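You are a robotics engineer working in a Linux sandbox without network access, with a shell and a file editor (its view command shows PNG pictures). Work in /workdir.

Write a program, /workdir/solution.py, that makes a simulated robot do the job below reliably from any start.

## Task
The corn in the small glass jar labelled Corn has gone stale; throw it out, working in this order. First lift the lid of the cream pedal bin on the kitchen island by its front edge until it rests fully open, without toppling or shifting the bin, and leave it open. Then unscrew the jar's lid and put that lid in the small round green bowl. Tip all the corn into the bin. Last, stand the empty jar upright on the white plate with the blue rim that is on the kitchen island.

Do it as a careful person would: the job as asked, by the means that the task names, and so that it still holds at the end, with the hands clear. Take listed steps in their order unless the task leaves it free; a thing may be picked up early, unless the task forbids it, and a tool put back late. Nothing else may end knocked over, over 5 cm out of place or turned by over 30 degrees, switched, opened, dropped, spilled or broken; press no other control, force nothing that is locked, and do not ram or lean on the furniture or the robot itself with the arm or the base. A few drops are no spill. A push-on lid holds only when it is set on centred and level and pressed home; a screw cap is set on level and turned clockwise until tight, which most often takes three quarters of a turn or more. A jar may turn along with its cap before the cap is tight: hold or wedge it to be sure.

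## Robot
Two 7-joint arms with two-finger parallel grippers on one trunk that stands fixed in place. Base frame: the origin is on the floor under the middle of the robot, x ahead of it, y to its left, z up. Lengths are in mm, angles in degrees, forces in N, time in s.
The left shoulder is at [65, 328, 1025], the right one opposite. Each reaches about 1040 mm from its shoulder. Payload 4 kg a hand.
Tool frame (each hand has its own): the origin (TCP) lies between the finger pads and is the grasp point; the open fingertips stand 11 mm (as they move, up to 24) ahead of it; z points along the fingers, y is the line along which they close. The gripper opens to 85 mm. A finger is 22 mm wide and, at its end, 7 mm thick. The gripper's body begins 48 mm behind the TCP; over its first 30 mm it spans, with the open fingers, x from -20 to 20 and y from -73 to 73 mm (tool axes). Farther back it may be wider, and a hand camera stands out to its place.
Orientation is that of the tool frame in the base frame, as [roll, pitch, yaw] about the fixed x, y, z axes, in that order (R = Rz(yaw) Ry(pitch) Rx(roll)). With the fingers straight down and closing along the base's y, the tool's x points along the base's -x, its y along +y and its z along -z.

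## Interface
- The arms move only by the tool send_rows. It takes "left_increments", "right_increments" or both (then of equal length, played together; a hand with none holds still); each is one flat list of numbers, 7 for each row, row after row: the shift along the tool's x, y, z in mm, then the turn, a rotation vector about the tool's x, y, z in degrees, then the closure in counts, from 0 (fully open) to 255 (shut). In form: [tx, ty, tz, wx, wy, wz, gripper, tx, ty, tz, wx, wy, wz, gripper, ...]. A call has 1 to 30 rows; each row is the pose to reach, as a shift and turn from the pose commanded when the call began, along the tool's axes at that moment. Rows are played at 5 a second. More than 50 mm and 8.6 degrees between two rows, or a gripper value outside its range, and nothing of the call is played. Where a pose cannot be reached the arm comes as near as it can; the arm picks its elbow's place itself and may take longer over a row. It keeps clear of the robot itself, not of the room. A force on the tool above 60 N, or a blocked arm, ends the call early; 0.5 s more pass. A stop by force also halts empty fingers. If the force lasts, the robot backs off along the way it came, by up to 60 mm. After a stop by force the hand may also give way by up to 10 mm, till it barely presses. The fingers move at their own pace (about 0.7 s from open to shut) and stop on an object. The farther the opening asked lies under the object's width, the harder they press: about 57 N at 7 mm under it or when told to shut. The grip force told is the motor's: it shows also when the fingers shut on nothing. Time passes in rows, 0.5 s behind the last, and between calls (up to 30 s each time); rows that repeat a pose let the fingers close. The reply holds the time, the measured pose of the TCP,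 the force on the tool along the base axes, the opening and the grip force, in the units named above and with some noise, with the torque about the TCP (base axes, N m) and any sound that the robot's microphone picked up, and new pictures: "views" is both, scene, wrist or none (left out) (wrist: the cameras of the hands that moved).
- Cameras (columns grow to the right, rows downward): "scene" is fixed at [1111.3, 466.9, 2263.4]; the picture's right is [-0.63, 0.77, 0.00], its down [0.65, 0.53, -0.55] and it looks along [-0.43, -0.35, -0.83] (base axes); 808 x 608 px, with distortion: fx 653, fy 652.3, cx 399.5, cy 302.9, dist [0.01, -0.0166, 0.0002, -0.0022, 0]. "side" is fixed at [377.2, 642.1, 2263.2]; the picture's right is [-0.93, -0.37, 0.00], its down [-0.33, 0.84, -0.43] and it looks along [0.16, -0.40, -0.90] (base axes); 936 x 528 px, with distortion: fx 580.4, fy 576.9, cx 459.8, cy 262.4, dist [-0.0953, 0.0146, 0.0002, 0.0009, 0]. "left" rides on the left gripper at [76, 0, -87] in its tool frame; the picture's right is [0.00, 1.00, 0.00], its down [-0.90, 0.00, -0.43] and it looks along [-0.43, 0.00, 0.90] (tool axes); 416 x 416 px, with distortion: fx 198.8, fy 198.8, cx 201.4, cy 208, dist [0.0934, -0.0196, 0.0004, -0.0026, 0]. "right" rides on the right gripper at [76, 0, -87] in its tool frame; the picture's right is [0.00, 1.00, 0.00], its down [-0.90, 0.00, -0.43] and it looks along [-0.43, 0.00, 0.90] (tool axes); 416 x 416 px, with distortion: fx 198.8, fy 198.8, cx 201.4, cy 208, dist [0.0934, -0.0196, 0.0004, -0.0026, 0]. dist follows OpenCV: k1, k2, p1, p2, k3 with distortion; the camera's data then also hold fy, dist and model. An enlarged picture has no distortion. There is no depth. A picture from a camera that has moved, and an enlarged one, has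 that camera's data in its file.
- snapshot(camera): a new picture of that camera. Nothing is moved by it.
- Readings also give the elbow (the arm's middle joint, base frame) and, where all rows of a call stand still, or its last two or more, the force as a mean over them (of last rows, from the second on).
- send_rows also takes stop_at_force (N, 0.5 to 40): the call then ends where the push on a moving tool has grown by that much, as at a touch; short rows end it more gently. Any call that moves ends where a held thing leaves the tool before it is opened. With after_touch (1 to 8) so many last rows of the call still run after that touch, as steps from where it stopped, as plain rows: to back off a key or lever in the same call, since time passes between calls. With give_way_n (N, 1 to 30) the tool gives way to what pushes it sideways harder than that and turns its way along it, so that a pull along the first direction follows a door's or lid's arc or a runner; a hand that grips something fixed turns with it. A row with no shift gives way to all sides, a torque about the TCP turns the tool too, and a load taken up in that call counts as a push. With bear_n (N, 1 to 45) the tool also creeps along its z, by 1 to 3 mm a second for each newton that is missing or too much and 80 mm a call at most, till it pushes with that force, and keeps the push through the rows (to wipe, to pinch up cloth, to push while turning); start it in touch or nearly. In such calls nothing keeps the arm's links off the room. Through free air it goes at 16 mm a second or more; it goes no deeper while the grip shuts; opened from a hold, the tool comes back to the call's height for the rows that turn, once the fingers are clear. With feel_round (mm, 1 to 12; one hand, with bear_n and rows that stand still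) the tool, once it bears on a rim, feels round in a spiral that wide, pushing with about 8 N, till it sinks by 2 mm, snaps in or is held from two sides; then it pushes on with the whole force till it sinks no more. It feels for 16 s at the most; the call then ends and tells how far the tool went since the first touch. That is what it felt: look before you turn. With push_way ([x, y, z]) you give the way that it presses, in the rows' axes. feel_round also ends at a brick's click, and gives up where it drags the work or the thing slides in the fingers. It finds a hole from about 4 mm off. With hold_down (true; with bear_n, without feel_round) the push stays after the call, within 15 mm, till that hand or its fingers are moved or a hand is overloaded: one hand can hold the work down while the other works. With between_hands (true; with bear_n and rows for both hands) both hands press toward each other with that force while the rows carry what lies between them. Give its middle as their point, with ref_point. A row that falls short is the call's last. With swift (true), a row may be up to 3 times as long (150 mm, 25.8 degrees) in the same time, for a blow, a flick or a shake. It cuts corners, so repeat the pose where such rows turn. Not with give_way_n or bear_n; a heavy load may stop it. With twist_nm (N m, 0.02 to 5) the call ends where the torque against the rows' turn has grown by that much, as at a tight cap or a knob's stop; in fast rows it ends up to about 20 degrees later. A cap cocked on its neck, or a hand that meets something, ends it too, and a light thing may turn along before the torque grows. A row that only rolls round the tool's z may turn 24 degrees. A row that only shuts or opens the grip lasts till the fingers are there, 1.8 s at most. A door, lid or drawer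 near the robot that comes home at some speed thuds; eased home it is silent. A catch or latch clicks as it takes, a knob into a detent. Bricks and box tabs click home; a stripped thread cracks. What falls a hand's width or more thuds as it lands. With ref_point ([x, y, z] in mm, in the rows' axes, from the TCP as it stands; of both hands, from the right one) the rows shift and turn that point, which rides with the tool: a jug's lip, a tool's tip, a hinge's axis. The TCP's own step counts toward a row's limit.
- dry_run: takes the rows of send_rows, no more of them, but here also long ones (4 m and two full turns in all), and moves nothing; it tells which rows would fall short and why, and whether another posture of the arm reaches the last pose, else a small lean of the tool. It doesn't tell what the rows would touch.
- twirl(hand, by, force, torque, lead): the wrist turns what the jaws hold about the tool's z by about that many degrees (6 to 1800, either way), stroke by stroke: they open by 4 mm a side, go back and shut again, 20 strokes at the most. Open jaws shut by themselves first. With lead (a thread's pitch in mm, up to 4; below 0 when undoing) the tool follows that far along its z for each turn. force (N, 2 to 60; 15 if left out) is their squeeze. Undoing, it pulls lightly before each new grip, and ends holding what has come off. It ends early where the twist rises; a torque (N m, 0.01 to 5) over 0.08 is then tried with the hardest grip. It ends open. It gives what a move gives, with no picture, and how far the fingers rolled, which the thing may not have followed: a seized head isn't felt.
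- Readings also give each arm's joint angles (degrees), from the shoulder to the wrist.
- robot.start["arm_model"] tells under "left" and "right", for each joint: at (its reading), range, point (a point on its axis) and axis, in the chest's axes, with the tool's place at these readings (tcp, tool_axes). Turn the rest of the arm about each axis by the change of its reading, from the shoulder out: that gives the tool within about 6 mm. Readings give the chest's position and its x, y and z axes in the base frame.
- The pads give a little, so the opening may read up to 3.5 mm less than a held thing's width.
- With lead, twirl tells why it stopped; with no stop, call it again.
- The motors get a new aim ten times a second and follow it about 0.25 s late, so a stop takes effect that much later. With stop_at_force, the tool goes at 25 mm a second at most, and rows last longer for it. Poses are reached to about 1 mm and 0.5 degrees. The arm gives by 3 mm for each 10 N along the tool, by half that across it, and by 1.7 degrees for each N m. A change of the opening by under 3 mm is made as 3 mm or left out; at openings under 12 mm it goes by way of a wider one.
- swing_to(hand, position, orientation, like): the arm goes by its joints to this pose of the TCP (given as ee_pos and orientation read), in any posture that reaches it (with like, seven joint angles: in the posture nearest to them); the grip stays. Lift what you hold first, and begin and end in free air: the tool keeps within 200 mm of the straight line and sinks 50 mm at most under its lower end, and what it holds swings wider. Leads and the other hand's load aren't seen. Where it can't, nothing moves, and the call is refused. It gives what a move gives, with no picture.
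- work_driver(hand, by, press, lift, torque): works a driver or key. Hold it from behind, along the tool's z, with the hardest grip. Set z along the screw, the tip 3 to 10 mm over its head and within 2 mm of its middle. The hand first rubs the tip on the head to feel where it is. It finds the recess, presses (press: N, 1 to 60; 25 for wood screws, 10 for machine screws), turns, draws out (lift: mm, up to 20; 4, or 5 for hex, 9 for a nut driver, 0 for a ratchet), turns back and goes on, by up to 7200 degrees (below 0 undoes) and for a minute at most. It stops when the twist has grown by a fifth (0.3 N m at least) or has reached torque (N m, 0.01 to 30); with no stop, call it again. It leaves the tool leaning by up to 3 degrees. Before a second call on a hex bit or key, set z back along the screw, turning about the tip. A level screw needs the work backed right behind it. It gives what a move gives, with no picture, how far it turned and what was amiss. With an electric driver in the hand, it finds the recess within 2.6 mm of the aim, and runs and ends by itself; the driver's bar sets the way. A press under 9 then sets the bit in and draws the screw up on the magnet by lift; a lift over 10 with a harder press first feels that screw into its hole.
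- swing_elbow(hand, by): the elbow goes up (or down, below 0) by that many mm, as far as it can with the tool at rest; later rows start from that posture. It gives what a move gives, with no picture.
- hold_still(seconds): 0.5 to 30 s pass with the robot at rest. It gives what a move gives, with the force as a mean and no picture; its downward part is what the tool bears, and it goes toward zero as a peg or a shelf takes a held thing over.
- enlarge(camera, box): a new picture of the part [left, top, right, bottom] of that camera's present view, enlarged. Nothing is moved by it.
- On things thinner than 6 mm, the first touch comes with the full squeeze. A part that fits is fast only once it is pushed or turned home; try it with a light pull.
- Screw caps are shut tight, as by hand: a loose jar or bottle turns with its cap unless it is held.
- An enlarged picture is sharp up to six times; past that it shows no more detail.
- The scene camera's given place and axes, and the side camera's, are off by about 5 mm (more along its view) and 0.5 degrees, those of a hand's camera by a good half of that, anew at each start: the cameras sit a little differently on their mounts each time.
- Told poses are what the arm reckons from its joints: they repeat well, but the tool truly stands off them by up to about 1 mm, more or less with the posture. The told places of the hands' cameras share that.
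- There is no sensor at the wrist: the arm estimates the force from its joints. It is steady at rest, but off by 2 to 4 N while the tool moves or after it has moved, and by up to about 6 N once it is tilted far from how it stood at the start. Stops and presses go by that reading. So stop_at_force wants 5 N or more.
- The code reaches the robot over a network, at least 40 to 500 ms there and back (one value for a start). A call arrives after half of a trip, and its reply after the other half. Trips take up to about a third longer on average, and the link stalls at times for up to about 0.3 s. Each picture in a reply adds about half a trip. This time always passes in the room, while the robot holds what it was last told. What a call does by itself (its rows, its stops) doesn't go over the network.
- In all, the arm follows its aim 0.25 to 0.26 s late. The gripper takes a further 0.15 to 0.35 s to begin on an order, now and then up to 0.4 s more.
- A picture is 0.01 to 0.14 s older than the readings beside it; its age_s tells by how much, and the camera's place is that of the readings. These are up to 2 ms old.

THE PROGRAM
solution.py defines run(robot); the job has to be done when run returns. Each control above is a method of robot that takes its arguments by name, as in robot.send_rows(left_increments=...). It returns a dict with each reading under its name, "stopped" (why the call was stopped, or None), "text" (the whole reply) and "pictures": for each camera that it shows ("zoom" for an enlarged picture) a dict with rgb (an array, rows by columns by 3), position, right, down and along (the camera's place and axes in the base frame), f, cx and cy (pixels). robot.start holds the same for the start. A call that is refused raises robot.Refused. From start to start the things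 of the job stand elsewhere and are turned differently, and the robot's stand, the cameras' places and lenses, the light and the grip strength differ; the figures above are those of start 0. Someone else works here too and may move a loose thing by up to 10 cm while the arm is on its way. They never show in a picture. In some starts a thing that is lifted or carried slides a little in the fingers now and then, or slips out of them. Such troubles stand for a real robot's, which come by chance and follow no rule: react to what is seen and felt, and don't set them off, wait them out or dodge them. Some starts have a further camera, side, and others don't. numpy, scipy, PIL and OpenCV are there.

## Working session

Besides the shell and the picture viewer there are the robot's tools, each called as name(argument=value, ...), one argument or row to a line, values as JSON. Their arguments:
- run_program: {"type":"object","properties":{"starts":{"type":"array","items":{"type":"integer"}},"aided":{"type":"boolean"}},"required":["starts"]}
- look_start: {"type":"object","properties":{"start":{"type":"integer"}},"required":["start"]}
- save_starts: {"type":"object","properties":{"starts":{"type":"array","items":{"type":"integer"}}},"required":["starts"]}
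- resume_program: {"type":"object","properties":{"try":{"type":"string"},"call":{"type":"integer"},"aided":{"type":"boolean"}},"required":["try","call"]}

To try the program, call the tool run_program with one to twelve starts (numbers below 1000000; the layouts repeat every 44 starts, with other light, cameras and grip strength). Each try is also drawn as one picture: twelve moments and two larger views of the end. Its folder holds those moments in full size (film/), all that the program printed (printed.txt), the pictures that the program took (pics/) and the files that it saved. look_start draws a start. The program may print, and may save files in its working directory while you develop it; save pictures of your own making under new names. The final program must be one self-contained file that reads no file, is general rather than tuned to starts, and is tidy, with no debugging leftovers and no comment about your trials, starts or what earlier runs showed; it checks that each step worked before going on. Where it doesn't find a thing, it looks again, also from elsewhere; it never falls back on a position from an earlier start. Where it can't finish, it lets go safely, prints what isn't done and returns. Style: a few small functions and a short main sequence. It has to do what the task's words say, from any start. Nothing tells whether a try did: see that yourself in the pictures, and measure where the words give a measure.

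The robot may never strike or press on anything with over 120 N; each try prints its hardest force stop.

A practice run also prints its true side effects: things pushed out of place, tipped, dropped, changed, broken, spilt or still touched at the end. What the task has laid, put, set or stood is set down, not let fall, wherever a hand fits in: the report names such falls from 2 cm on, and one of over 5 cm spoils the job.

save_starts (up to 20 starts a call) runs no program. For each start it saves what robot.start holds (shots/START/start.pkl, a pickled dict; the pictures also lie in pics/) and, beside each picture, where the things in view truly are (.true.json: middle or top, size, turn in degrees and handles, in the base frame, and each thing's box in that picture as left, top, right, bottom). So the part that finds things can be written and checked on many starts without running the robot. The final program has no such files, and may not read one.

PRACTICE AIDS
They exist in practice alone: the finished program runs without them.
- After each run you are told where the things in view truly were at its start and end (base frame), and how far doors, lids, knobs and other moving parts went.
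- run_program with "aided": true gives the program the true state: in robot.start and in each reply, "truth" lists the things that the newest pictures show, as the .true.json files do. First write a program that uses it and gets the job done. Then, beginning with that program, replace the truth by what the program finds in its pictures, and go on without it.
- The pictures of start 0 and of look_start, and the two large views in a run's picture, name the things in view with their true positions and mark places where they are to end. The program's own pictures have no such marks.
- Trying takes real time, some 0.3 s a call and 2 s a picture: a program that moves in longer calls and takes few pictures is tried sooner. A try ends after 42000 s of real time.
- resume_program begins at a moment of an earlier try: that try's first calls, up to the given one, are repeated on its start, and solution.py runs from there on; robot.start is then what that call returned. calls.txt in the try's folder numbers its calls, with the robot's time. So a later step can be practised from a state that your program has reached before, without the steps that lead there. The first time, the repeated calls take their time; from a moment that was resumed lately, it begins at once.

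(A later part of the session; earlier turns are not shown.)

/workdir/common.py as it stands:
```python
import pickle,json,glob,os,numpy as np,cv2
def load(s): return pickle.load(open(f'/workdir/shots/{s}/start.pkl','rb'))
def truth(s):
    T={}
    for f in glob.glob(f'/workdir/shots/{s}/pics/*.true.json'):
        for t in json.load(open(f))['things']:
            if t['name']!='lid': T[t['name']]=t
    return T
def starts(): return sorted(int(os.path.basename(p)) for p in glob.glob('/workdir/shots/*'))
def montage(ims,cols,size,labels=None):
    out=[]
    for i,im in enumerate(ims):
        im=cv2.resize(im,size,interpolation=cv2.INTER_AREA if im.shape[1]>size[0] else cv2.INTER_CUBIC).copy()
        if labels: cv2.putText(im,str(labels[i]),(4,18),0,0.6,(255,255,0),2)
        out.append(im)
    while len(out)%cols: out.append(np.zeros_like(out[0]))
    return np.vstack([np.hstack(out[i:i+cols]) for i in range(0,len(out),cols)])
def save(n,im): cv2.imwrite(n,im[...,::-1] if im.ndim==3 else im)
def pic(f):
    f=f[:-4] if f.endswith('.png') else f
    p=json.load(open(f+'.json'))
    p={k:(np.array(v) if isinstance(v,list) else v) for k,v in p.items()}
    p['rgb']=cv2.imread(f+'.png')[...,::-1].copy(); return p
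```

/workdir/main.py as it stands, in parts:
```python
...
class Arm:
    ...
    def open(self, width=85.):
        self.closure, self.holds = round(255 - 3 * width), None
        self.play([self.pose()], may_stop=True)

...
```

```bash
cd /workdir; cat solution.py
```

```text
"""Throws out the corn: opens the pedal bin, unscrews the jar, puts its lid in the bowl, tips the
corn into the bin and stands the jar on the plate.

Millimetres and degrees, in the base frame. A thing's place is the middle of its foot (the bin's has
a fourth number, the heading of its back); a pose is (place, axes). Things are found by laying their
outlines over the pictures. Each finder returns a place and a clarity: 1 or more is a clear sighting.
"""
from contextlib import suppress

import cv2
import numpy as np
from numpy.linalg import norm
from scipy.spatial.transform import Rotation

UP, FLAT = np.array([0., 0., 1.]), np.array([1., 1., 0.])
SHOULDERS = {'left': np.array([65., 328., 1025.]), 'right': np.array([65., -328., 1025.])}
COUNTER = 940.                               # height of the island's top
HANDOVER = np.array([380., 330., 1010.])     # where the jar hangs while both hands work on it
JAR_WIDTH, JAR_TOP, JAR_NECK, JAR_WAIST = 76., 121., 99., 62.
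LID_WIDTH, LID_HEIGHT = 64.6, 18.
BIN_RADIUS, BIN_HINGE, BIN_TAB = 126., 349., 136.


class Stuck(Exception):
    """A step cannot be finished."""


class Slipped(Stuck):
    """A hand has lost, or has not got, what it should hold."""


# ---------------------------------------------------------------- geometry

def heading(angle):
    return np.array([np.cos(np.radians(angle)), np.sin(np.radians(angle)), 0.])


def azimuth(vector):
    return np.degrees(np.arctan2(vector[1], vector[0]))


def turned(angle, axis=UP):
    return Rotation.from_rotvec(axis * np.radians(angle)).as_matrix()


def tool(head, pitch, roll=0.):
    """Tool axes with the fingers toward head and down by pitch; at roll 0 the camera is on top."""
    z = heading(head) * np.cos(np.radians(pitch)) - UP * np.sin(np.radians(pitch))
    y = heading(head - 90)
    return np.column_stack([np.cross(y, z), y, z]) @ turned(roll)


def at_height(place, z):
    return place[:3] * FLAT + UP * z


def segments(points):
    return np.stack([points[:-1], points[1:]], 1)


def line(start, end, count):
    return segments(np.linspace(start, end, count + 1))


def ring(radius, z, count=32, middle=0., half=180.):
    angles = np.linspace(middle - half, middle + half, count + 1)
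    return segments(np.array([radius * heading(angle) + UP * z for angle in angles]))


def disc(radius, z, count=30):
    return np.array([radius * np.sqrt((k + .5) / count) * heading(137.5 * k) + UP * z for k in range(count)])


def bin_lid_frame(bin_, angle):
    """The hinge of the bin's lid, the direction from it to the tab, and the lid's upper normal."""
    back, angle = heading(bin_[3]), np.radians(angle)
    return (bin_[:3] + BIN_RADIUS * back + BIN_HINGE * UP,
            UP * np.sin(angle) - back * np.cos(angle), UP * np.cos(angle) + back * np.sin(angle))


# ---------------------------------------------------------------- matching shapes to pictures

def blur(image, sigma):
    return cv2.GaussianBlur(np.float32(image), (0, 0), sigma)


def prepared(pic, shift=0.):
    """A picture with its maps of edge direction and colour; shift corrects the camera's place."""
    rgb = np.ascontiguousarray(pic['rgb'], np.uint8)
    lab = blur(cv2.cvtColor(rgb, cv2.COLOR_RGB2LAB), .7)
    gx, gy = cv2.Sobel(lab, -1, 1, 0) / 8, cv2.Sobel(lab, -1, 0, 1) / 8
    xx, yy, xy = (gx * gx).sum(2), (gy * gy).sum(2), (gx * gy).sum(2)
    edges = 1.4 * np.dstack([yy - xx, -2 * xy]) / (xx + yy + blur(xx + yy, 2.5) + 8)[..., None]
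    r, g, b = np.moveaxis(blur(rgb, .8), 2, 0)
    return dict(pic, position=np.asarray(pic['position']) + shift, edges=edges,
                light=lab[..., 0].copy(), blue=(b - r) / (r + g + b + 30),
                yellow=np.float32((r > 1.13 * g) & (g - b > .28 * r) & (r > 45)))


def project(pic, points):
    """The columns and rows at which points show in a picture."""
    axes = np.float32([pic['right'], pic['down'], pic['along']])
    x, y, z = np.moveaxis((np.float32(points) - np.float32(pic['position'])) @ axes.T, -1, 0)
    x, y = x / np.maximum(z, 1), y / np.maximum(z, 1)
    k1, k2, p1, p2, k3 = pic.get('dist', [0] * 5)
    r2 = np.minimum(x * x + y * y, 2.6)
    gain = 1 + r2 * (k1 + r2 * (k2 + r2 * k3)) + 2 * (p1 * y + p2 * x)
    return np.float32([pic['f'] * (x * gain + p2 * r2) + pic['cx'],
                       pic.get('fy', pic['f']) * (y * gain + p1 * r2) + pic['cy']])


def sample(image, pixels):
    return cv2.remap(image, *np.clip(pixels, -9, 9999), cv2.INTER_LINEAR)


def colour(pic, name, points):
    return sample(pic[name], project(pic, points))


def edge_score(pic, outlines, slack):
    """For each outline (segments in space), how well edges run along it, to within slack."""
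    distance = norm(outlines[len(outlines) // 2].mean((0, 1)) - pic['position'])
    start, end = project(pic, outlines[:, :, 0]), project(pic, outlines[:, :, 1])
    edges = sample(blur(pic['edges'], .5 + .5 * slack * pic['f'] / distance), (start + end) / 2)
    du, dv = end - start
    along = edges[..., 0] * (du * du - dv * dv) + edges[..., 1] * 2 * du * dv
    return (along / (du * du + dv * dv + 1e-6)).mean(1)


def grid(middle, span, step):
    axes = [m + step * np.arange(-(s // step), s // step + 1) for m, s in zip(middle, span)]
    return np.float32(np.stack(np.meshgrid(*axes), -1).reshape(-1, len(axes)))


def search(score, guess, span, step, clear):
    """Where score(candidates, slack) is highest within span of guess, and that score in units of clear."""
    step = max(step, max(span) / 80)
    candidates = grid(guess, span, step)
    coarse, peaks = score(candidates, step), []
    for _ in range(3):
        best, fine = candidates[np.argmax(coarse)], step
        coarse[norm(candidates - best, axis=1) < 3 * step] = -1
        while fine > .4:
            fine /= 2
            near = grid(best, np.minimum(span, 3 * fine), fine)
            scores = score(near, fine)
            best = near[np.argmax(scores)]
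        peaks.append((best.astype(float), scores.max() / clear))
    return max(peaks, key=lambda peak: peak[1])


def fit(pic, outline, guess, span, step, clear, weight=lambda places: 1):
    """Where an outline fits best; weight(places) favours the places that have the right colours."""
    def score(places, slack):
        return edge_score(pic, places[:, None, None] + np.float32(outline), slack) * weight(places[:, None])
    return search(score, guess[:3], span, step, clear)


def steepness(pic, z):
    """A weight against places from which a level ring at height z looks like a straight edge."""
    def weight(places):
        way = pic['position'] - places[:, 0] - z * UP
        return np.clip(2.5 * way[:, 2] / norm(way, axis=1), 0, 1) ** 2
    return weight


# ---------------------------------------------------------------- finding things

def find_fingers(pic, place, axes):
    """Where a hand camera sees the TCP of its own open gripper."""
    half = np.concatenate([line([-12, 43, -22], [-12, 43, 5], 6), line([-7, 43, 10.6], [8, 43, 10.6], 4),
                           line([10, 44, 10.1], [10, 49, 10.1], 4), line([18.5, 30.5, -48.3], [18.5, 21, -58.5], 4),
                           line([18.5, 12, -53.3], [18.5, 7, -53.3], 2)])
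    return fit(pic, np.concatenate([half, half * [1, -1, 1]]) @ axes.T, place, (10, 10, 12), 1.5, .35)


def find_tab(pic, place, guess):
    """The heading of the bin's back, from the dark tab that breaks the lid's pale skirt, seen from below."""
    outline = np.concatenate([line([-143, -33, 356], [-143, 33, 356], 8)]
                             + [line([-141, y, 353], [-125, y, 353], 4) for y in (-36, 36)])
    patches = [np.array([z * UP - radius * heading(angle) for angle in angles]) for radius, z, angles in
               ((128, 353, range(-12, 13, 3)), (124, 353, (-27, -24, -21, 21, 24, 27)), (122, 325, (-9, 0, 9)))]

    def score(angles, slack):
        def laid(points):
            return np.array([place + points @ turned(angle).T for angle, in angles])
        tab, skirt, wall = (colour(pic, 'light', laid(patch)).mean(1) for patch in patches)
        return edge_score(pic, laid(outline), 2 * slack) * np.clip((skirt - tab) / (.6 * wall + 1), 0, 1)
    return search(score, [guess], [45], 1, .25)


def find_shut_bin(pic, guess, span):
    """From above, by its lid alone; from the side, by its flanks, its dark band and the lid's tab."""
    if pic['position'][2] > COUNTER + BIN_HINGE:
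        outline = ring(BIN_RADIUS, BIN_HINGE + 1, 40)
        place, clarity = fit(pic, outline, guess, (span, span, 0), 6, .4, steepness(pic, BIN_HINGE))
        return np.append(place, azimuth(place - SHOULDERS['right'])), clarity
    place = guess[:3]
    for reach in (span, 12):
        view = (pic['position'] - place) * FLAT
        flanks = [122.4 * heading(azimuth(view) + sign * np.degrees(np.arccos(min(122.4 / norm(view), 1))))
                  for sign in (-1, 1)]
        outline = np.concatenate([ring(122, 337, 14, azimuth(view), 50), ring(124, 345.5, 6, azimuth(view), 50)]
                                 + [line(flank + 215 * UP, flank + 325 * UP, 8) for flank in flanks])
        place, clarity = fit(pic, outline, place, (reach, reach, 0), 5, .45)
    back, tab_clarity = find_tab(pic, place, guess[3])
    return np.append(place, back), min(clarity, tab_clarity)


def bin_lid_outline(bin_, angle):
    hinge, out, normal = bin_lid_frame(bin_, angle)
    return hinge + BIN_RADIUS * out + ring(124, -2, 40) @ np.array([out, np.cross(normal, out), normal])


def bin_lid_angle(pic, bin_):
    """How far the bin's lid stands open; 0 where it is not seen raised."""
    def score(angles, slack):
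        return edge_score(pic, np.array([bin_lid_outline(bin_, angle) for angle, in angles]), 2 * slack)
    angle, clarity = search(score, [60], [40], 1, .3)
    return angle[0] if clarity >= 1 else 0.


def find_open_bin(pic, guess, span):
    place, clarity = fit(pic, bin_lid_outline(guess, 94) - guess[:3], guess, (span, span, 0), 6, .3)
    return np.append(place, guess[3]), clarity


def lid_outline(pic, place, top):
    return np.concatenate([ring(LID_WIDTH / 2, top, 24),
                           ring(LID_WIDTH / 2, top - LID_HEIGHT, 8, azimuth(pic['position'] - place), 65)])


def find_corn_jar(pic, guess, span):
    """The standing jar that has yellow corn at its bottom, under a lid that is not yellow."""
    def corn(places):
        bottom, top = (colour(pic, 'yellow', places + disc(27, z)).mean(1) for z in (23, JAR_TOP))
        return np.minimum(bottom / .3, 1) * (1 - top)
    return fit(pic, lid_outline(pic, guess, JAR_TOP), guess, (span, span, 0), 4, .43, corn)


def find_held_jar(pic, guess):
    return fit(pic, lid_outline(pic, guess, JAR_TOP), guess, (15, 15, 15), 3, .33)


def find_open_jar(pic, guess, span, rise=0):
    """The jar without its lid, by the metal ring round its neck."""
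    outline = np.concatenate([ring(28.5, JAR_NECK + 1), ring(32.5, JAR_NECK)])
    return fit(pic, outline, guess, (span, span, rise), 3, .33, steepness(pic, JAR_NECK))


def find_loose_lid(pic, guess, span):
    return fit(pic, ring(LID_WIDTH / 2, LID_HEIGHT + 2), guess, (span, span, 0), 3, .4)


def find_bowl(pic, guess, span):
    def pale(places):
        inside, outside = (colour(pic, 'light', places + ring(radius, 41, 24)[:, 0]) for radius in (60, 78))
        return np.minimum(2 * (inside > outside + 15).mean(1) + .4, 1)
    return fit(pic, ring(67.8, 41, 40), guess, (span, span, 0), 5, .5, pale)


def find_plate(pic, guess, span):
    def blue_rim(places, slack):
        inside, rim, outside = (colour(pic, 'blue', places[:, None] + ring(radius, 16, 40)[:, 0])
                                for radius in (78, 91, 104))
        return np.clip((rim - np.maximum(inside, outside)) / .12, -.3, 1).mean(1)
    return search(blue_rim, guess, (span, span, 0), 4, .4)


def shows_corn(pic, jar):
    return colour(pic, 'yellow', jar + disc(33, 7, 600)[None]).sum() > 3


def confirms(place, clarity, expected, tolerance):
    """Even a faint sighting counts if it lies just where the thing is expected."""
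    return clarity >= .45 and norm(place[:len(expected)] - expected) <= tolerance


class Thing:
    """Something on the island: how to find it, and where it was last seen."""

    def __init__(self, name, find):
        self.name, self.find, self.place = name, find, None

    def seek(self, around, span, pictures):
        """Goes through the pictures until one shows the thing within span of around."""
        for pic in pictures:
            place, clarity = self.find(pic, around, span)
            if clarity >= 1 or confirms(place, clarity, around, 15):
                self.place = place
                return
        raise Stuck(f'the {self.name} is not to be seen')


# ---------------------------------------------------------------- the arms

class Arm:
    """One arm with its gripper and its camera, whose mounting is checked against the fingers."""

    def __init__(self, robot, readings, side):
        self.robot, self.readings, self.side = robot, readings, side
        self.shoulder, self.closure, self.holds = SHOULDERS[side], 0, None
        place, axes = self.pose()
        seen, clarity = find_fingers(prepared(robot.start['pictures'][side]), place, axes)
        self.mount_error = axes.T @ (place - seen) * (clarity >= 1)

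    def read(self, name):
        return self.readings[f'{self.side}_{name}']

    def pose(self):
        return np.array(self.read('ee_pos')), Rotation.from_euler('xyz', self.read('orientation'), True).as_matrix()

    def bearing(self, place):
        """The heading and the level distance of a place from the shoulder."""
        way = (place[:3] - self.shoulder) * FLAT
        return azimuth(way), norm(way)

    def look(self):
        pic = self.robot.snapshot(camera=self.side)['pictures'][self.side]
        return prepared(pic, self.pose()[1] @ self.mount_error)

    def views(self, *poses, fixed_first=False):
        """Pictures, taken as they are asked for: from each pose, and from the fixed cameras."""
        fixed = [camera for camera in ('scene', 'side') if camera in self.robot.start['pictures']]
        for source in [*fixed, *poses] if fixed_first else [*poses, *fixed]:
            if isinstance(source, str):
                yield prepared(self.robot.snapshot(camera=source)['pictures'][source])
            else:
                self.move(source)
                yield self.look()

    def check_hold(self, stopped=None):
        if self.holds and (self.read('opening') < 55 or 'left the tool' in (stopped or '')):
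            lost, self.holds = self.holds, None
            raise Slipped(f'the {lost} slipped out of the {self.side} hand')

    def call(self, control, may_stop=False, **arguments):
        """Runs a control; True if it stopped early."""
        reply = getattr(self.robot, control)(**arguments)
        self.readings.update(reply)
        self.check_hold(reply['stopped'])
        if reply['stopped'] and not may_stop:
            raise Stuck(f"the {self.side} arm was stopped: {reply['stopped']}")
< truncated lines 344-407 >
...tage in range(count):
            touched = arm.move(stages(thing.place)[stage], step=20 if stage else 35,
                               feel=7 if stage == count - 1 else None)
            seen, clarity = thing.find(arm.look(), thing.place, 120)
            if confirms(seen, clarity, thing.place, tolerance) and not touched:
                thing.place = seen
            elif touched or clarity >= 1 or stage not in hidden_from:
                break
        else:
            return
        if stage:
            arm.move(*stages(thing.place)[stage - 1::-1], step=20)
        if clarity >= 1:
            thing.place = seen
        else:
            hidden_from.add(stage)
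            place, axes = arm.pose()
            others = [(place + offset, axes) for offset in (0, 30 * UP - 30 * axes[:, 2], 30 * UP + 50 * axes[:, 1])]
            thing.seek(thing.place, 200, arm.views(*others))
    raise Stuck(f'the hand cannot be lined up with the {thing.name}')


class Job:
    """The two arms and the things that they work with."""

    def __init__(self, robot):
        readings = dict(robot.start)
        self.left, self.right = Arm(robot, readings, 'left'), Arm(robot, readings, 'right')
        self.bin, self.jar = Thing('bin', find_shut_bin), Thing('corn jar', find_corn_jar)
        self.bowl, self.plate = Thing('bowl', find_bowl), Thing('plate', find_plate)


def survey(job):
    """Finds the bin and the plate with the fixed cameras, or else with the hands' cameras."""
    for arm, thing, offset, pitch in ((job.left, job.bin, (0, 0, 370), 45), (job.right, job.plate, (250, 0, 120), 60)):
        place, axes = arm.pose()
        lookouts = [(place + offset, tool(head, pitch, 180)) for head in (0, -15, 15)]
        thing.seek(np.array([750., 0., COUNTER]), 550, arm.views(*lookouts, fixed_first=True))
        arm.move((place, axes))


# ---------------------------------------------------------------- the bin

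def under_tab(arm, bin_, angle):
    """The pose in which the shut fingertips bear the bin's lid under its tab, open by angle."""
    hinge, out, normal = bin_lid_frame(bin_, angle)
    head = np.clip(arm.bearing(bin_[:3] - BIN_TAB * heading(bin_[3]))[0] + 35, bin_[3] - 45, bin_[3])
    axes = tool(head + angle / 9, -max(angle, 0) / 3.6, 180)
    thickness = 1 + 11 * abs(axes[:, 0] @ normal) + 7 * abs(axes[:, 1] @ normal)
    return hinge + (BIN_RADIUS + BIN_TAB) * out - thickness * normal - 24 * axes[:, 2], axes


def before_tab(arm, bin_, angle=0):
    place, axes = under_tab(arm, bin_, angle - 3)
    return [(place - gap * axes[:, 2], axes) for gap in (110, 60)]


def raise_bin_lid(arm, bin_, angle):
    """Slides the fingertips under the tab and carries it along its arc, from angle to the lid's rest."""
    arm.open(0)
    if not arm.move(under_tab(arm, bin_, angle - 3), feel=7):
        arc = [a for a in (*np.linspace(0, 88, 24), 90, 92, 93.5, 94.5, 95) if a > angle - 3]
        arm.move(*[under_tab(arm, bin_, a) for a in arc], step=45)
    arm.shift(-150 * arm.pose()[1][:, 2])
    arm.open()


def open_bin(job):
    """The left hand raises the bin's lid, then looks whether it rests fully open."""
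    left, bin_, angle = job.left, job.bin, 0
    left.rise_to(1250)
    for _ in range(3):
        if angle:
            left.move(*before_tab(left, bin_.place, angle))
        else:
            close_in(left, bin_, lambda place: before_tab(left, place), 6)
        raise_bin_lid(left, bin_.place, angle)
        back = bin_.place[3]
        left.move((at_height(bin_.place, 1440) + 264 * heading(back + 105), tool(back - 35, 20, 180)))
        angle = bin_lid_angle(left.look(), bin_.place)
        if angle > 91:
            bin_.find = find_open_bin
            return
    raise Stuck("the bin's lid does not stay fully open")


# ---------------------------------------------------------------- the jar's lid

def over_jar(arm, jar):
    """The poses that lead the fingers round the lid of the standing jar; flatter where it is far."""
    head, distance = arm.bearing(jar)
    axes = tool(head, np.clip(65 - (distance - 650) / 7, 45, 65), 180)
    return [(jar + (JAR_TOP - 2) * UP - gap * axes[:, 2], axes) for gap in (120, 60, 0)]


def fetch_jar(job):
    """The left hand takes the jar by its lid and brings it to where both hands can work."""
    left = job.left
    close_in(left, job.jar, lambda jar: over_jar(left, jar), 6)
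    left.grasp('jar', LID_WIDTH)
    left.shift(135 * UP, step=20)
    axes = left.pose()[1]
    axes = turned(-15 - azimuth(axes[:, 2])) @ axes
    left.move(*[(HANDOVER + (JAR_TOP - 2 + rise) * UP, axes) for rise in (65, 0)], step=25)


def hand_over(job):
    """The right hand takes the jar round its glass, and the left one lets go. Returns the jar's place."""
    left, right, axes = job.left, job.right, tool(75, 0)
    jar, clarity = find_held_jar(left.look(), HANDOVER)
    if clarity < .7:
        raise Stuck('the jar does not hang right in the left hand')
    right.move((jar + JAR_WAIST * UP - 70 * axes[:, 2], axes))
    right.move((jar + JAR_WAIST * UP, axes), feel=12)
    left.check_hold()
    right.grasp('jar', JAR_WIDTH)
    left.open()
    left.shift(50 * UP)
    return jar


def take_jar(job):
    """Finds the bowl and the jar, and gets the jar into the right hand. Returns its place."""
    left, right, y = job.left, job.right, job.bin.place[1]
    lookouts = [(np.array([x, y + beside, z]), tool(head, 70, 180))
                for x, beside, z, head in ((400, 330, 1230, 10), (470, 380, 1230, 10), (370, 250, 1260, 0))]
    waiting = [(HANDOVER + JAR_WAIST * UP - 200 * heading(75), tool(75, pitch)) for pitch in (14, 20, 8)]
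    job.bowl.seek(np.array([500, y + 200, COUNTER]), 300, left.views(*lookouts))
    left.move(lookouts[0])
    right.swing(waiting, like=[20, 18, -28, 136, 35, -47, -9])
    job.jar.seek(np.array([600, y + 350, COUNTER]), 300, left.views(*lookouts))
    for _ in range(8):
        with suppress(Slipped):
            if not left.holds:
                fetch_jar(job)
            return hand_over(job)
        right.open()
        right.move(waiting[0])
        if not left.holds:
            left.open()
            left.rise_to(1170)
            job.jar.seek(at_height(left.pose()[0], COUNTER), 250, left.views(left.pose(), *lookouts))
    raise Stuck('the jar cannot be held')


def unscrew(job):
    """The right hand holds the jar while the left one undoes the lid and lifts it clear."""
    left, right, jar = job.left, job.right, take_jar(job)
    for attempt in range(5):
        left.move((jar + (JAR_TOP + 47) * UP, tool(-10, 90, 180)))
        right.check_hold()
        seen = [place for place, clarity in (find_held_jar(arm.look(), jar) for arm in (left, right)) if clarity >= 1]
        if seen:
            jar = np.mean(seen, 0)
        elif attempt and find_open_jar(right.look(), jar, 15, 15)[1] >= 1:
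            return
        left.move((jar + (JAR_TOP + 2.5) * UP, left.pose()[1]), feel=10)
        left.call('twirl', may_stop=True, hand='left', by=-720, force=60 if attempt else 40, torque=3, lead=-3)
        with suppress(Slipped):
            left.grasp('lid', LID_WIDTH)
            if not left.shift(45 * UP, feel=12):
                return
        left.open()
        left.rise_to(jar[2] + JAR_TOP + 47)
    raise Stuck('the lid does not come off')


def before_bin(arm, bin_):
    head = arm.bearing(bin_)[0]
    return at_height(bin_, 1420) - 150 * heading(head), tool(head, 0)


def clear_jar_away(job):
    """Takes the jar, upright, out from under the left hand and up to the bin's rim."""
    place, axes = job.right.pose()
    place = place - 170 * axes[:, 2]
    job.right.move((place, axes), (at_height(place, 1400), axes), before_bin(job.right, job.bin.place), step=30)


def from_above(arm, place, heights):
    """Poses over a place with the fingers down; the first leans outward where the place is far."""
    head, distance = arm.bearing(place)
    leans = [np.clip((distance - 540) / 5, 0, 25)] + [0] * len(heights)
    return [(place + z * UP, turned(lean, heading(head - 90)) @ tool(120, 90)) for z, lean in zip(heights, leans)]


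def turn_wrist(arm, head):
    """Turns the downward hand until its camera is toward head, the way round that the wrist allows."""
    place, axes = arm.pose()
    turn = (head - azimuth(axes[:, 0]) + 180) % 360 - 180
    if abs(arm.read('joint angles')[6] - turn) > 160:
        turn -= 360 * np.sign(turn)
    arm.move(*[(place, turned(turn * share) @ axes) for share in (.25, .5, .75, 1)])


def lid_in_bowl(arm, lid, bowl):
    """Raises the empty hand and finds both the lid and the bowl: True if the one lies in the other."""
    arm.rise_to(COUNTER + 150)
    arm.open()
    here = at_height(arm.pose()[0], COUNTER)
    lookouts = [from_above(arm, place, [z])[0] for place, z in ((here, 150), (here, 230), (bowl.place, 200))]
    lid.seek(here, 200, arm.views(*lookouts))
    bowl.seek(bowl.place, 130, arm.views(arm.pose(), *lookouts[::-1]))
    return norm(lid.place - bowl.place) < 35


def lid_to_bowl(job):
    """The left hand lays the lid in the bowl; a lid that lands beside it is picked up again."""
    left, bowl, lid = job.left, job.bowl, Thing("jar's lid", find_loose_lid)
    clear_jar_away(job)
    turn_wrist(left, 120)
    for _ in range(6):
        try:
            if left.holds:
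                close_in(left, bowl, lambda place: from_above(left, place, (200, 85, 45)), 10)
                left.lower(35)
                left.open(74)
            if lid_in_bowl(left, lid, bowl):
                left.rise_to(1150)
                left.move((np.array([330., 450., 1150.]), tool(120, 90)))
                return
            close_in(left, lid, lambda place: from_above(left, place, (150, 70, LID_HEIGHT + 3)), 6)
            left.grasp('lid', LID_WIDTH)
            left.rise_to(COUNTER + 150)
        except Slipped:
            left.open(74)
    raise Stuck('the lid does not stay in the bowl')


# ---------------------------------------------------------------- the corn and the plate

def held_jar(arm):
    """The place of the open jar that the hand holds upright."""
    guess = arm.pose()[0] - (JAR_WAIST + 4) * UP
    seen, clarity = find_open_jar(arm.look(), guess, 15, 18)
    return seen if clarity >= 1 else guess


def over_bin(arm, bin_, roll):
    """The pose that keeps the mouth of the jar, tipped by roll, over the middle of the bin."""
    axes = tool(arm.bearing(bin_)[0], 0, -roll)
    return at_height(bin_, 1385) - 10 * heading(bin_[3]) - 58 * axes[:, 0] * FLAT, axes


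def pour(job):
    """Rolls the jar upside down over the bin and back, until it is seen to be empty."""
    right, bin_ = job.right, job.bin
    close_in(right, bin_, lambda place: [before_bin(right, place), over_bin(right, place, 0)], 20)
    for _ in range(3):
        for rolls in ([*range(0, 70, 7), *np.arange(70, 140, 3.5), *range(140, 181, 5)], np.linspace(173, 0, 25)):
            right.move(*[over_bin(right, bin_.place, roll) for roll in rolls])
        if not shows_corn(right.look(), held_jar(right)):
            return
    raise Stuck('some corn stays in the jar')


def from_the_side(arm, place, steps):
    """Poses with the fingers level, each a gap short of a place and z above it."""
    axes = tool(arm.bearing(place)[0], 0)
    return [(place - gap * axes[:, 2] + z * UP, axes) for gap, z in steps]


def back_off(arm):
    place, axes = arm.pose()
    arm.open()
    arm.move((place - 70 * axes[:, 2] + 10 * UP, axes), (place - 150 * axes[:, 2] + 100 * UP, axes), step=15)


def set_down_jar(arm, plate):
    """Lowers the jar, as it sits in the hand, onto the middle of the plate."""
    place, axes = arm.pose()
    ahead, up = (held_jar(arm) - place) @ np.column_stack([axes[:, 2], UP])
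    steps = [(gap + ahead, z - up) for gap, z in ((200, 70), (100, 45), (0, 40))]
    close_in(arm, plate, lambda place: from_the_side(arm, place, steps), 15)
    arm.lower(55)


def jar_on_plate(arm, jar, plate):
    """Lets go, backs off and finds both the jar and the plate: True if the one stands on the other."""
    here, span = at_height(arm.pose()[0], COUNTER + 4), 30 if arm.holds else 100
    back_off(arm)
    place, axes = arm.pose()
    lookouts = [(place + offset, axes) for offset in (0, 40 * UP, 40 * axes[:, 1])]
    jar.seek(here, span, arm.views(*lookouts))
    plate.seek(plate.place, 130, arm.views(arm.pose(), *lookouts))
    return norm((jar.place - plate.place) * FLAT) < 25


def stand_on_plate(job):
    """The right hand stands the jar on the plate; a jar that stands amiss is picked up again."""
    right, plate, jar = job.right, job.plate, Thing('empty jar', find_open_jar)
    steps = [(gap, JAR_WAIST + z) for gap, z in ((150, 100), (70, 35), (0, 4))]
    right.move(*from_the_side(right, plate.place, [(120, 445)]), step=30)
    for attempt in range(6):
        with suppress(Slipped):
            if attempt:
                close_in(right, jar, lambda place: from_the_side(right, place, steps), 6)
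                right.grasp('jar', JAR_WIDTH)
                right.shift(45 * UP)
            set_down_jar(right, plate)
        if jar_on_plate(right, jar, plate):
            return
    raise Stuck('the jar does not stand in the middle of the plate')


# ---------------------------------------------------------------- the job

def let_go(job):
    """Sets down what is still held: from the left hand where it belongs, from the right on the plate."""
    left, right = job.left, job.right
    if right.holds and norm(right.pose()[0] - HANDOVER) < 150:
        if not left.holds:
            left.open()
        left.rise_to(1180)
        clear_jar_away(job)
    if left.holds:
        left.rise_to(1190)
        home, z = (job.jar, 1190) if left.holds == 'jar' else (job.bowl, 1100)
        left.move((at_height(home.place, z), left.pose()[1]))
        left.lower(z - COUNTER)
        left.open(74)
        left.rise_to(1140)
    if right.holds:
        place, axes = right.pose()
        steps = [(120, 445)] * int(place[2] > 1200) + [(200, 135), (0, 110)]
        right.move((place, tool(azimuth(axes[:, 2]), 0)), *from_the_side(right, job.plate.place, steps), step=30)
        right.lower(70)
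        back_off(right)


STEPS = [(survey, 'finding the bin and the plate'), (open_bin, 'opening the bin'), (unscrew, 'unscrewing the jar'),
         (lid_to_bowl, 'putting its lid in the bowl'), (pour, 'tipping the corn into the bin'),
         (stand_on_plate, 'standing the jar on the plate')]


def run(robot):
    job = Job(robot)
    for number, (step, _) in enumerate(STEPS):
        try:
            step(job)
        except (Stuck, robot.Refused) as trouble:
            print(f"Not done: {', '.join(text for _, text in STEPS[number:])} ({trouble}).")
            try:
                let_go(job)
            except (Stuck, robot.Refused) as trouble:
                print(f'What is held could not be set down ({trouble}).')
            return
```

```bash
cd /workdir; sed -n 338,412p solution.py; ls runs/023_start133/pics runs/023_start133/film
```

```text
        """Runs a control; True if it stopped early."""
        reply = getattr(self.robot, control)(**arguments)
        self.readings.update(reply)
        self.check_hold(reply['stopped'])
        if reply['stopped'] and not may_stop:
            raise Stuck(f"the {self.side} arm was stopped: {reply['stopped']}")
        return bool(reply['stopped'])

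    def play(self, poses, **options):
        """Sends the poses as the rows of one call."""
        place, axes = self.pose()
        rows = [[*axes.T @ (goal - place), *Rotation.from_matrix(axes.T @ goal_axes).as_rotvec(True), self.closure]
                for goal, goal_axes in poses]
        return self.call('send_rows', **{f'{self.side}_increments': np.ravel(rows).tolist()}, **options)

    def move(self, *goals, step=35., feel=None):
        """Goes straight through the poses. With feel it goes slowly and stops at that force: True if it did."""
        (place, axes), poses = self.pose(), []
        for goal, goal_axes in goals:
            spin = Rotation.from_matrix(axes.T @ goal_axes).as_rotvec()
            count = int(max(norm(goal - place) / step, np.degrees(norm(spin)) / 7.5)) + 1
            poses += [(place + (goal - place) * t, axes @ Rotation.from_rotvec(spin * t).as_matrix())
                      for t in np.arange(1, count + 1) / count]
            place, axes = goal, goal_axes
        options = {'stop_at_force': feel, 'may_stop': True} if feel else {}
        for part in np.array_split(np.arange(len(poses)), (len(poses) + 29) // 30):
            if self.play([poses[i] for i in part], **options):
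                return True
            (place, axes), (goal, goal_axes) = self.pose(), poses[part[-1]]
            if norm(place - goal) > 8 or norm(axes - goal_axes) > .1:
                raise Stuck(f'the {self.side} arm cannot reach {goal.round()}')
        return False

    def shift(self, offset, **options):
        place, axes = self.pose()
        return self.move((place + offset, axes), **options)

    def rise_to(self, z):
        self.shift(UP * max(z - self.pose()[0][2], 0))

    def swing(self, poses, like):
        """Changes to the posture nearest to like, at the first of the poses that it finds a way to."""
        for place, axes in poses:
            angles = Rotation.from_matrix(axes).as_euler('xyz', True).tolist()
            with suppress(self.robot.Refused):
                return self.call('swing_to', hand=self.side, position=place.tolist(), orientation=angles, like=like)
        raise Stuck(f'the {self.side} arm cannot change its posture')

    def open(self, width=85.):
        self.closure, self.holds = round(255 - 3 * width), None
        self.play([self.pose()], may_stop=True)

    def grasp(self, name, width):
        self.open(0)
        if abs(self.read('opening') + 1 - width) > 4:
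            raise Slipped(f'the {self.side} hand has no hold on the {name}')
        self.holds = name

    def lower(self, depth):
        """Lowers what the hand holds until it rests."""
        if not self.shift(-depth * UP, step=4, feel=6):
            raise Stuck(f'the {self.holds} has not come to rest')


def close_in(arm, thing, stages, tolerance):
    """Goes through the poses stages(place), the last one gently, and looks at the thing again at each.
    Where it is not as expected, the hand goes back, finds it anew and starts over."""
    count, hidden_from = len(stages(thing.place)), set()
    for _ in range(6):
        for stage in range(count):
            touched = arm.move(stages(thing.place)[stage], step=20 if stage else 35,
                               feel=7 if stage == count - 1 else None)
            seen, clarity = thing.find(arm.look(), thing.place, 120)
            if confirms(seen, clarity, thing.place, tolerance) and not touched:
                thing.place = seen
runs/023_start133/film:
00_0s.png
01_0s.png
02_8s.png
03_14s.png
04_29s.png
05_42s.png
06_52s.png
07_58s.png
08_73s.png
09_78s.png
10_84s.png
11_85s.png

runs/023_start133/pics:
000_left.json
000_left.png
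000_right.json
000_right.png
000_scene.json
000_scene.png
000_side.json
000_side.png
001_scene.json
001_scene.png
003_scene.json
003_scene.png
008_left.json
008_left.png
010_left.json
010_left.png
012_left.json
012_left.png
022_left.json
022_left.png
024_left.json
024_left.png
029_left.json
029_left.png
031_left.json
031_left.png
034_left.json
034_left.png
036_left.json
036_left.png
046_left.json
046_left.png
048_left.json
048_left.png
050_left.json
050_left.png
053_left.json
053_left.png
064_left.json
064_left.png
066_left.json
066_left.png
068_left.json
068_left.png
071_left.json
071_left.png
072_scene.json
072_scene.png
073_side.json
073_side.png
```

View /workdir/runs/023_start133/film.png

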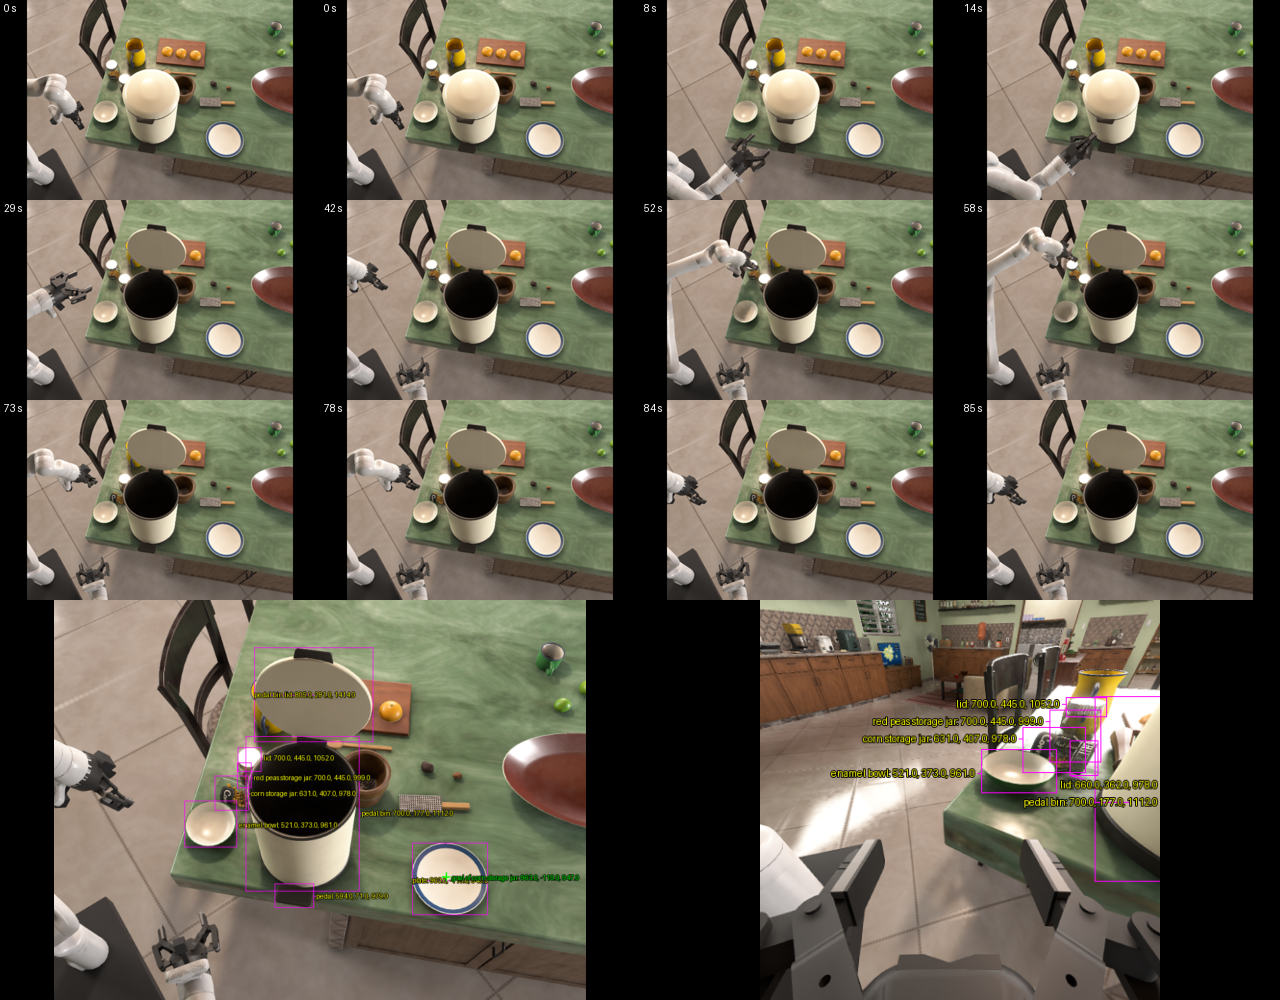

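```bash
cd /workdir; cat mp.py; d=runs/023_start133/pics; python3 mp.py 4 400 $d/031_left.png $d/034_left.png $d/036_left.png $d/046_left.png $d/048_left.png $d/050_left.png $d/053_left.png $d/064_left.png $d/066_left.png $d/068_left.png $d/071_left.png $d/073_side.png; for f in 036 046 048 050 053 064; do python3 -c "
import json,sys
d=json.load(open('$d/${f}_left.json')); print('$f', d['position'], d['along'])"; done
```

```text
import sys,glob
from common import *
# usage: mp.py cols size files...
cols=int(sys.argv[1]); sz=int(sys.argv[2]); fs=sys.argv[3:]
ims=[]
for f in fs:
    im=cv2.imread(f)[...,::-1]; h,w=im.shape[:2]; m=max(h,w)
    c=np.zeros((m,m,3),np.uint8); c[:h,:w]=im; ims.append(c)
save('/workdir/v/m.png',montage(ims,cols,(sz,sz),['/'.join(f.split('/')[-3::2])[:-4] for f in fs]))
036 [588.6, 528.6, 1101.4] [0.7465, 0.2869, -0.6004]
046 [588.4, 528.1, 1211.3] [0.7473, 0.2856, -0.5999]
048 [538.9, 507.1, 1205.5] [0.7507, 0.2886, -0.5943]
050 [565.0, 517.2, 1152.4] [0.752, 0.2816, -0.5961]
053 [591.8, 527.8, 1098.9] [0.7521, 0.2812, -0.5961]
064 [427.3, 442.4, 1234.4] [0.8035, 0.0384, -0.5942]
```

View /workdir/v/m.png

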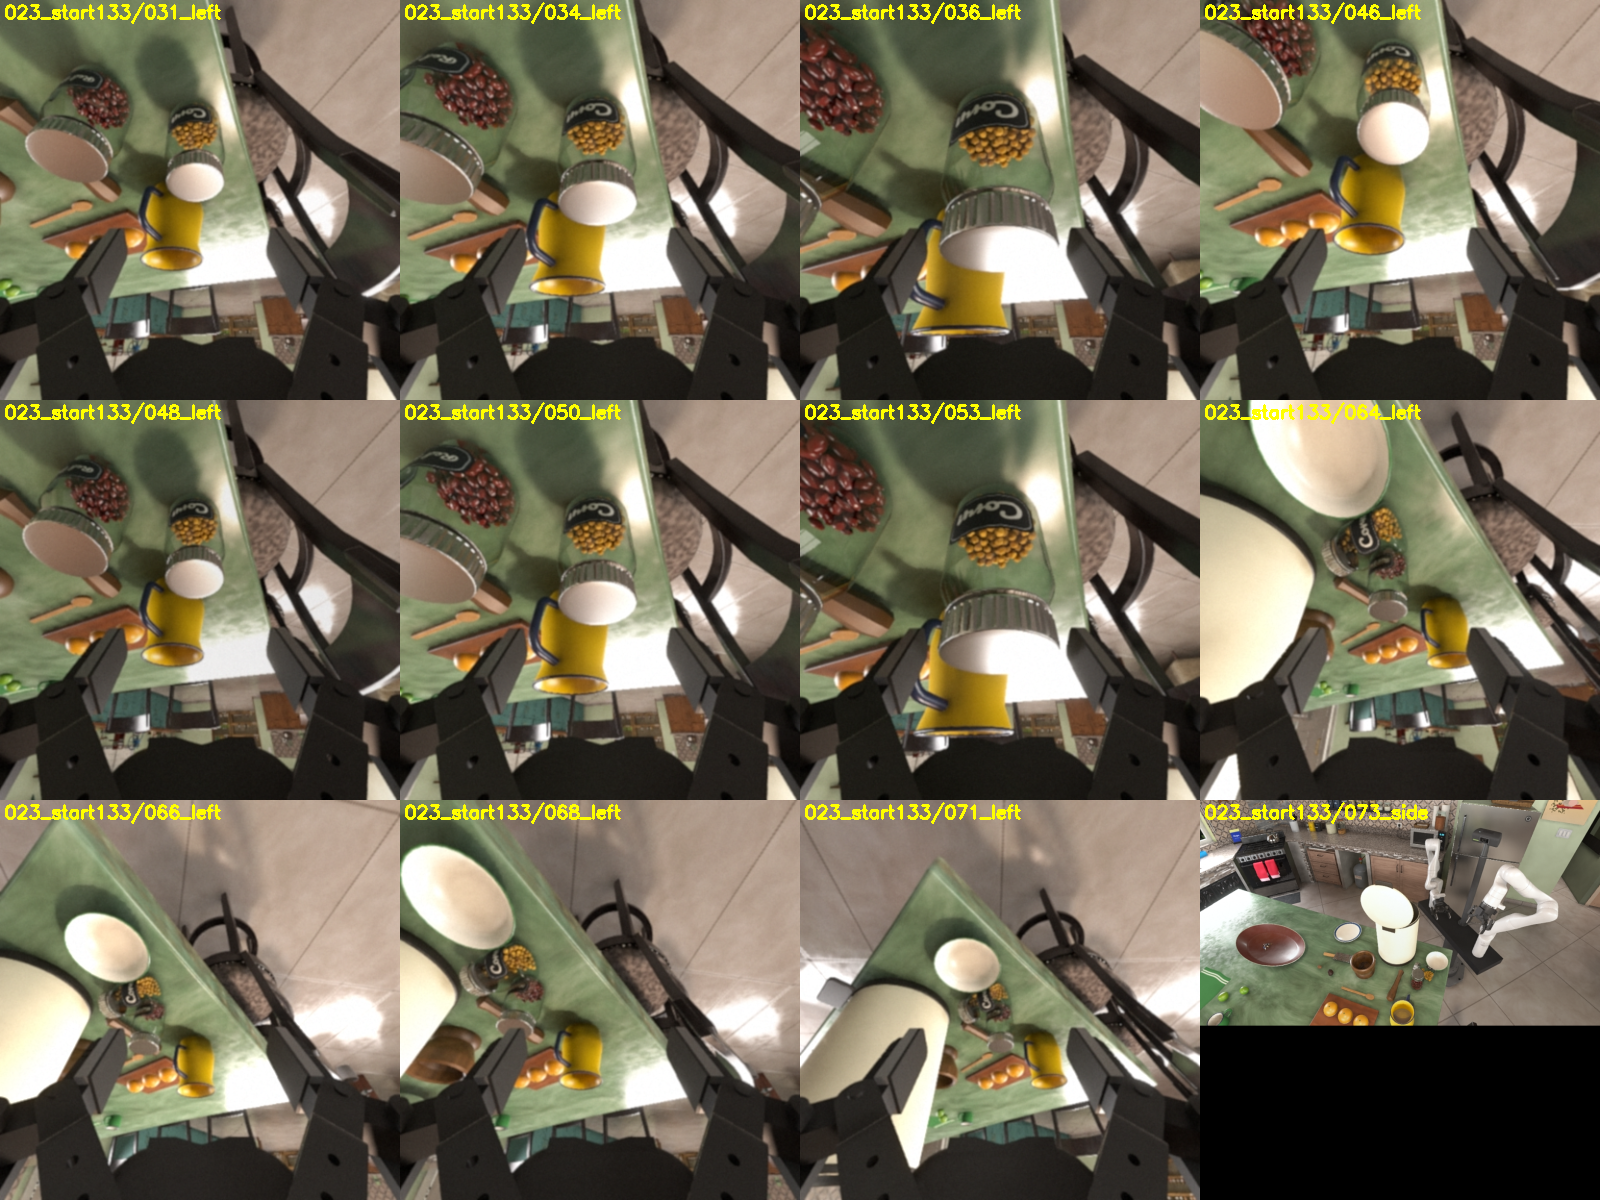

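```bash
cd /workdir; for s in 132 134 136 137 139 140 141 147 162; do echo "$s: $(wc -l < runs/023_start$s/calls.txt) $(cat runs/023_start$s/printed.txt)"; done; for s in 132 134 147; do echo "== $s"; awk '{printf "%s:%s:%s ", $1,$2,substr($4,1,4)}' runs/023_start$s/calls.txt; echo; done; ls runs | sed 's/.*start//' | sort -n | uniq | tr '\n' ' '
```

```text
132: 102 
134: 88 
136: 88 
137: 88 
139: 86 
140: 88 
141: 90 
147: 99 
162: 88 
== 132
1:0.4:snap 2:1.7:send 3:1.9:snap 4:3.1:send 5:4.7:send 6:8.0:send 7:8.2:snap 8:9.3:send 9:9.5:snap 10:12.3:send 11:12.5:snap 12:14.4:send 13:17.5:send 14:24.0:send 15:25.8:send 16:27.5:send 17:29.8:send 18:30.0:snap 19:32.7:send 20:32.9:snap 21:34.0:send 22:42.8:swin 23:43.6:send 24:43.9:snap 25:45.9:send 26:46.1:snap 27:47.7:send 28:47.9:snap 29:51.1:send 30:51.3:snap 31:53.6:send 32:55.6:send 33:56.5:send 34:57.4:send 35:59.1:send 36:60.1:send 37:61.0:send 38:61.2:snap 39:62.5:send 40:62.7:snap 41:64.3:send 42:64.5:snap 43:67.8:send 44:68.0:snap 45:70.2:send 46:72.3:send 47:76.2:send 48:76.3:snap 49:78.0:send 50:81.5:send 51:83.7:send 52:85.2:send 53:86.3:send 54:88.0:send 55:88.2:snap 56:88.5:snap 57:91.2:send 58:104.0:twir 59:104.9:send 60:107.4:send 61:113.8:send 62:115.3:send 63:116.8:send 64:117.0:snap 65:119.1:send 66:119.3:snap 67:121.8:send 68:122.0:snap 69:124.4:send 70:125.7:send 71:127.1:send 72:128.4:send 73:129.3:send 74:129.5:snap 75:130.7:send 76:130.9:snap 77:132.1:send 78:133.6:send 79:134.5:send 80:134.8:snap 81:141.3:send 82:141.6:snap 83:146.5:send 84:151.0:send 85:156.8:send 86:157.0:snap 87:157.3:snap 88:161.6:send 89:161.8:snap 90:164.7:send 91:164.9:snap 92:167.2:send 93:167.4:snap 94:173.0:send 95:173.2:snap 96:176.5:send 97:178.6:send 98:182.1:send 99:183.1:send 100:183.3:snap 101:184.3:send 102:184.5:snap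 
== 134
1:0.5:snap 2:2.0:send 3:2.5:snap 4:3.9:send 5:5.7:send 6:9.1:send 7:9.5:snap 8:10.8:send 9:11.2:snap 10:14.3:send 11:14.6:snap 12:17.1:send 13:20.3:send 14:27.1:send 15:29.0:send 16:31.0:send 17:33.6:send 18:33.9:snap 19:36.9:send 20:37.3:snap 21:38.7:send 22:47.8:swin 23:48.9:send 24:49.2:snap 25:51.7:send 26:52.0:snap 27:53.9:send 28:54.2:snap 29:57.7:send 30:58.1:snap 31:60.7:send 32:63.0:send 33:67.7:send 34:68.1:snap 35:70.2:send 36:73.8:send 37:76.0:send 38:77.7:send 39:79.0:send 40:80.7:send 41:81.0:snap 42:81.6:snap 43:84.5:send 44:97.4:twir 45:98.5:send 46:101.1:send 47:107.4:send 48:109.0:send 49:110.7:send 50:111.0:snap 51:113.3:send 52:113.6:snap 53:116.3:send 54:116.7:snap 55:119.2:send 56:120.9:send 57:122.6:send 58:124.0:send 59:125.2:send 60:125.5:snap 61:126.9:send 62:127.2:snap 63:128.7:send 64:130.6:send 65:131.6:send 66:132.0:snap 67:138.9:send 68:139.2:snap 69:144.6:send 70:149.2:send 71:155.1:send 72:155.5:snap 73:156.0:snap 74:159.7:send 75:160.1:snap 76:163.2:send 77:163.6:snap 78:165.9:send 79:166.2:snap 80:171.6:send 81:171.9:snap 82:175.3:send 83:176.7:send 84:180.4:send 85:181.5:send 86:181.8:snap 87:183.1:send 88:183.5:snap 
== 147
1:0.3:snap 2:1.4:send 3:1.6:snap 4:2.7:send 5:4.1:send 6:7.3:send 7:7.4:snap 8:8.4:send 9:8.6:snap 10:11.3:send 11:11.4:snap 12:13.4:send 13:16.4:send 14:22.8:send 15:24.5:send 16:26.3:send 17:28.6:send 18:28.7:snap 19:31.3:send 20:31.4:snap 21:32.4:send 22:41.0:swin 23:41.8:send 24:41.9:snap 25:44.0:send 26:44.1:snap 27:45.7:send 28:45.8:snap 29:49.0:send 30:49.1:snap 31:51.3:send 32:53.3:send 33:57.8:send 34:57.9:snap 35:59.5:send 36:63.0:send 37:64.7:send 38:66.1:send 39:67.1:send 40:68.6:send 41:68.7:snap 42:68.9:snap 43:71.3:send 44:84.0:twir 45:84.8:send 46:87.2:send 47:93.2:send 48:94.6:send 49:96.4:send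 50:96.5:snap 51:98.4:send 52:98.5:snap 53:100.9:send 54:101.0:snap 55:103.1:send 56:104.3:send 57:105.9:send 58:107.2:send 59:108.0:send 60:108.1:snap 61:109.1:send 62:109.2:snap 63:110.3:send 64:112.5:send 65:113.3:send 66:113.4:snap 67:120.0:send 68:120.1:snap 69:124.8:send 70:129.2:send 71:135.0:send 72:135.1:snap 73:135.3:snap 74:138.8:send 75:138.9:snap 76:142.5:send 77:142.6:snap 78:143.5:send 79:143.7:snap 80:145.6:send 81:145.7:snap 82:150.2:send 83:150.3:snap 84:153.5:send 85:154.3:send 86:154.4:snap 87:155.4:send 88:155.5:snap 89:157.5:send 90:157.6:snap 91:162.3:send 92:162.4:snap 93:165.6:send 94:166.8:send 95:170.2:send 96:171.0:send 97:171.1:snap 98:172.0:send 99:172.2:snap 
0 1 2 3 4 5 6 7 8 9 10 11 12 13 14 15 16 17 18 19 20 21 22 23 24 25 26 27 28 29 31 32 33 34 39 41 132 133 134 136 137 139 140 141 147 162 
```

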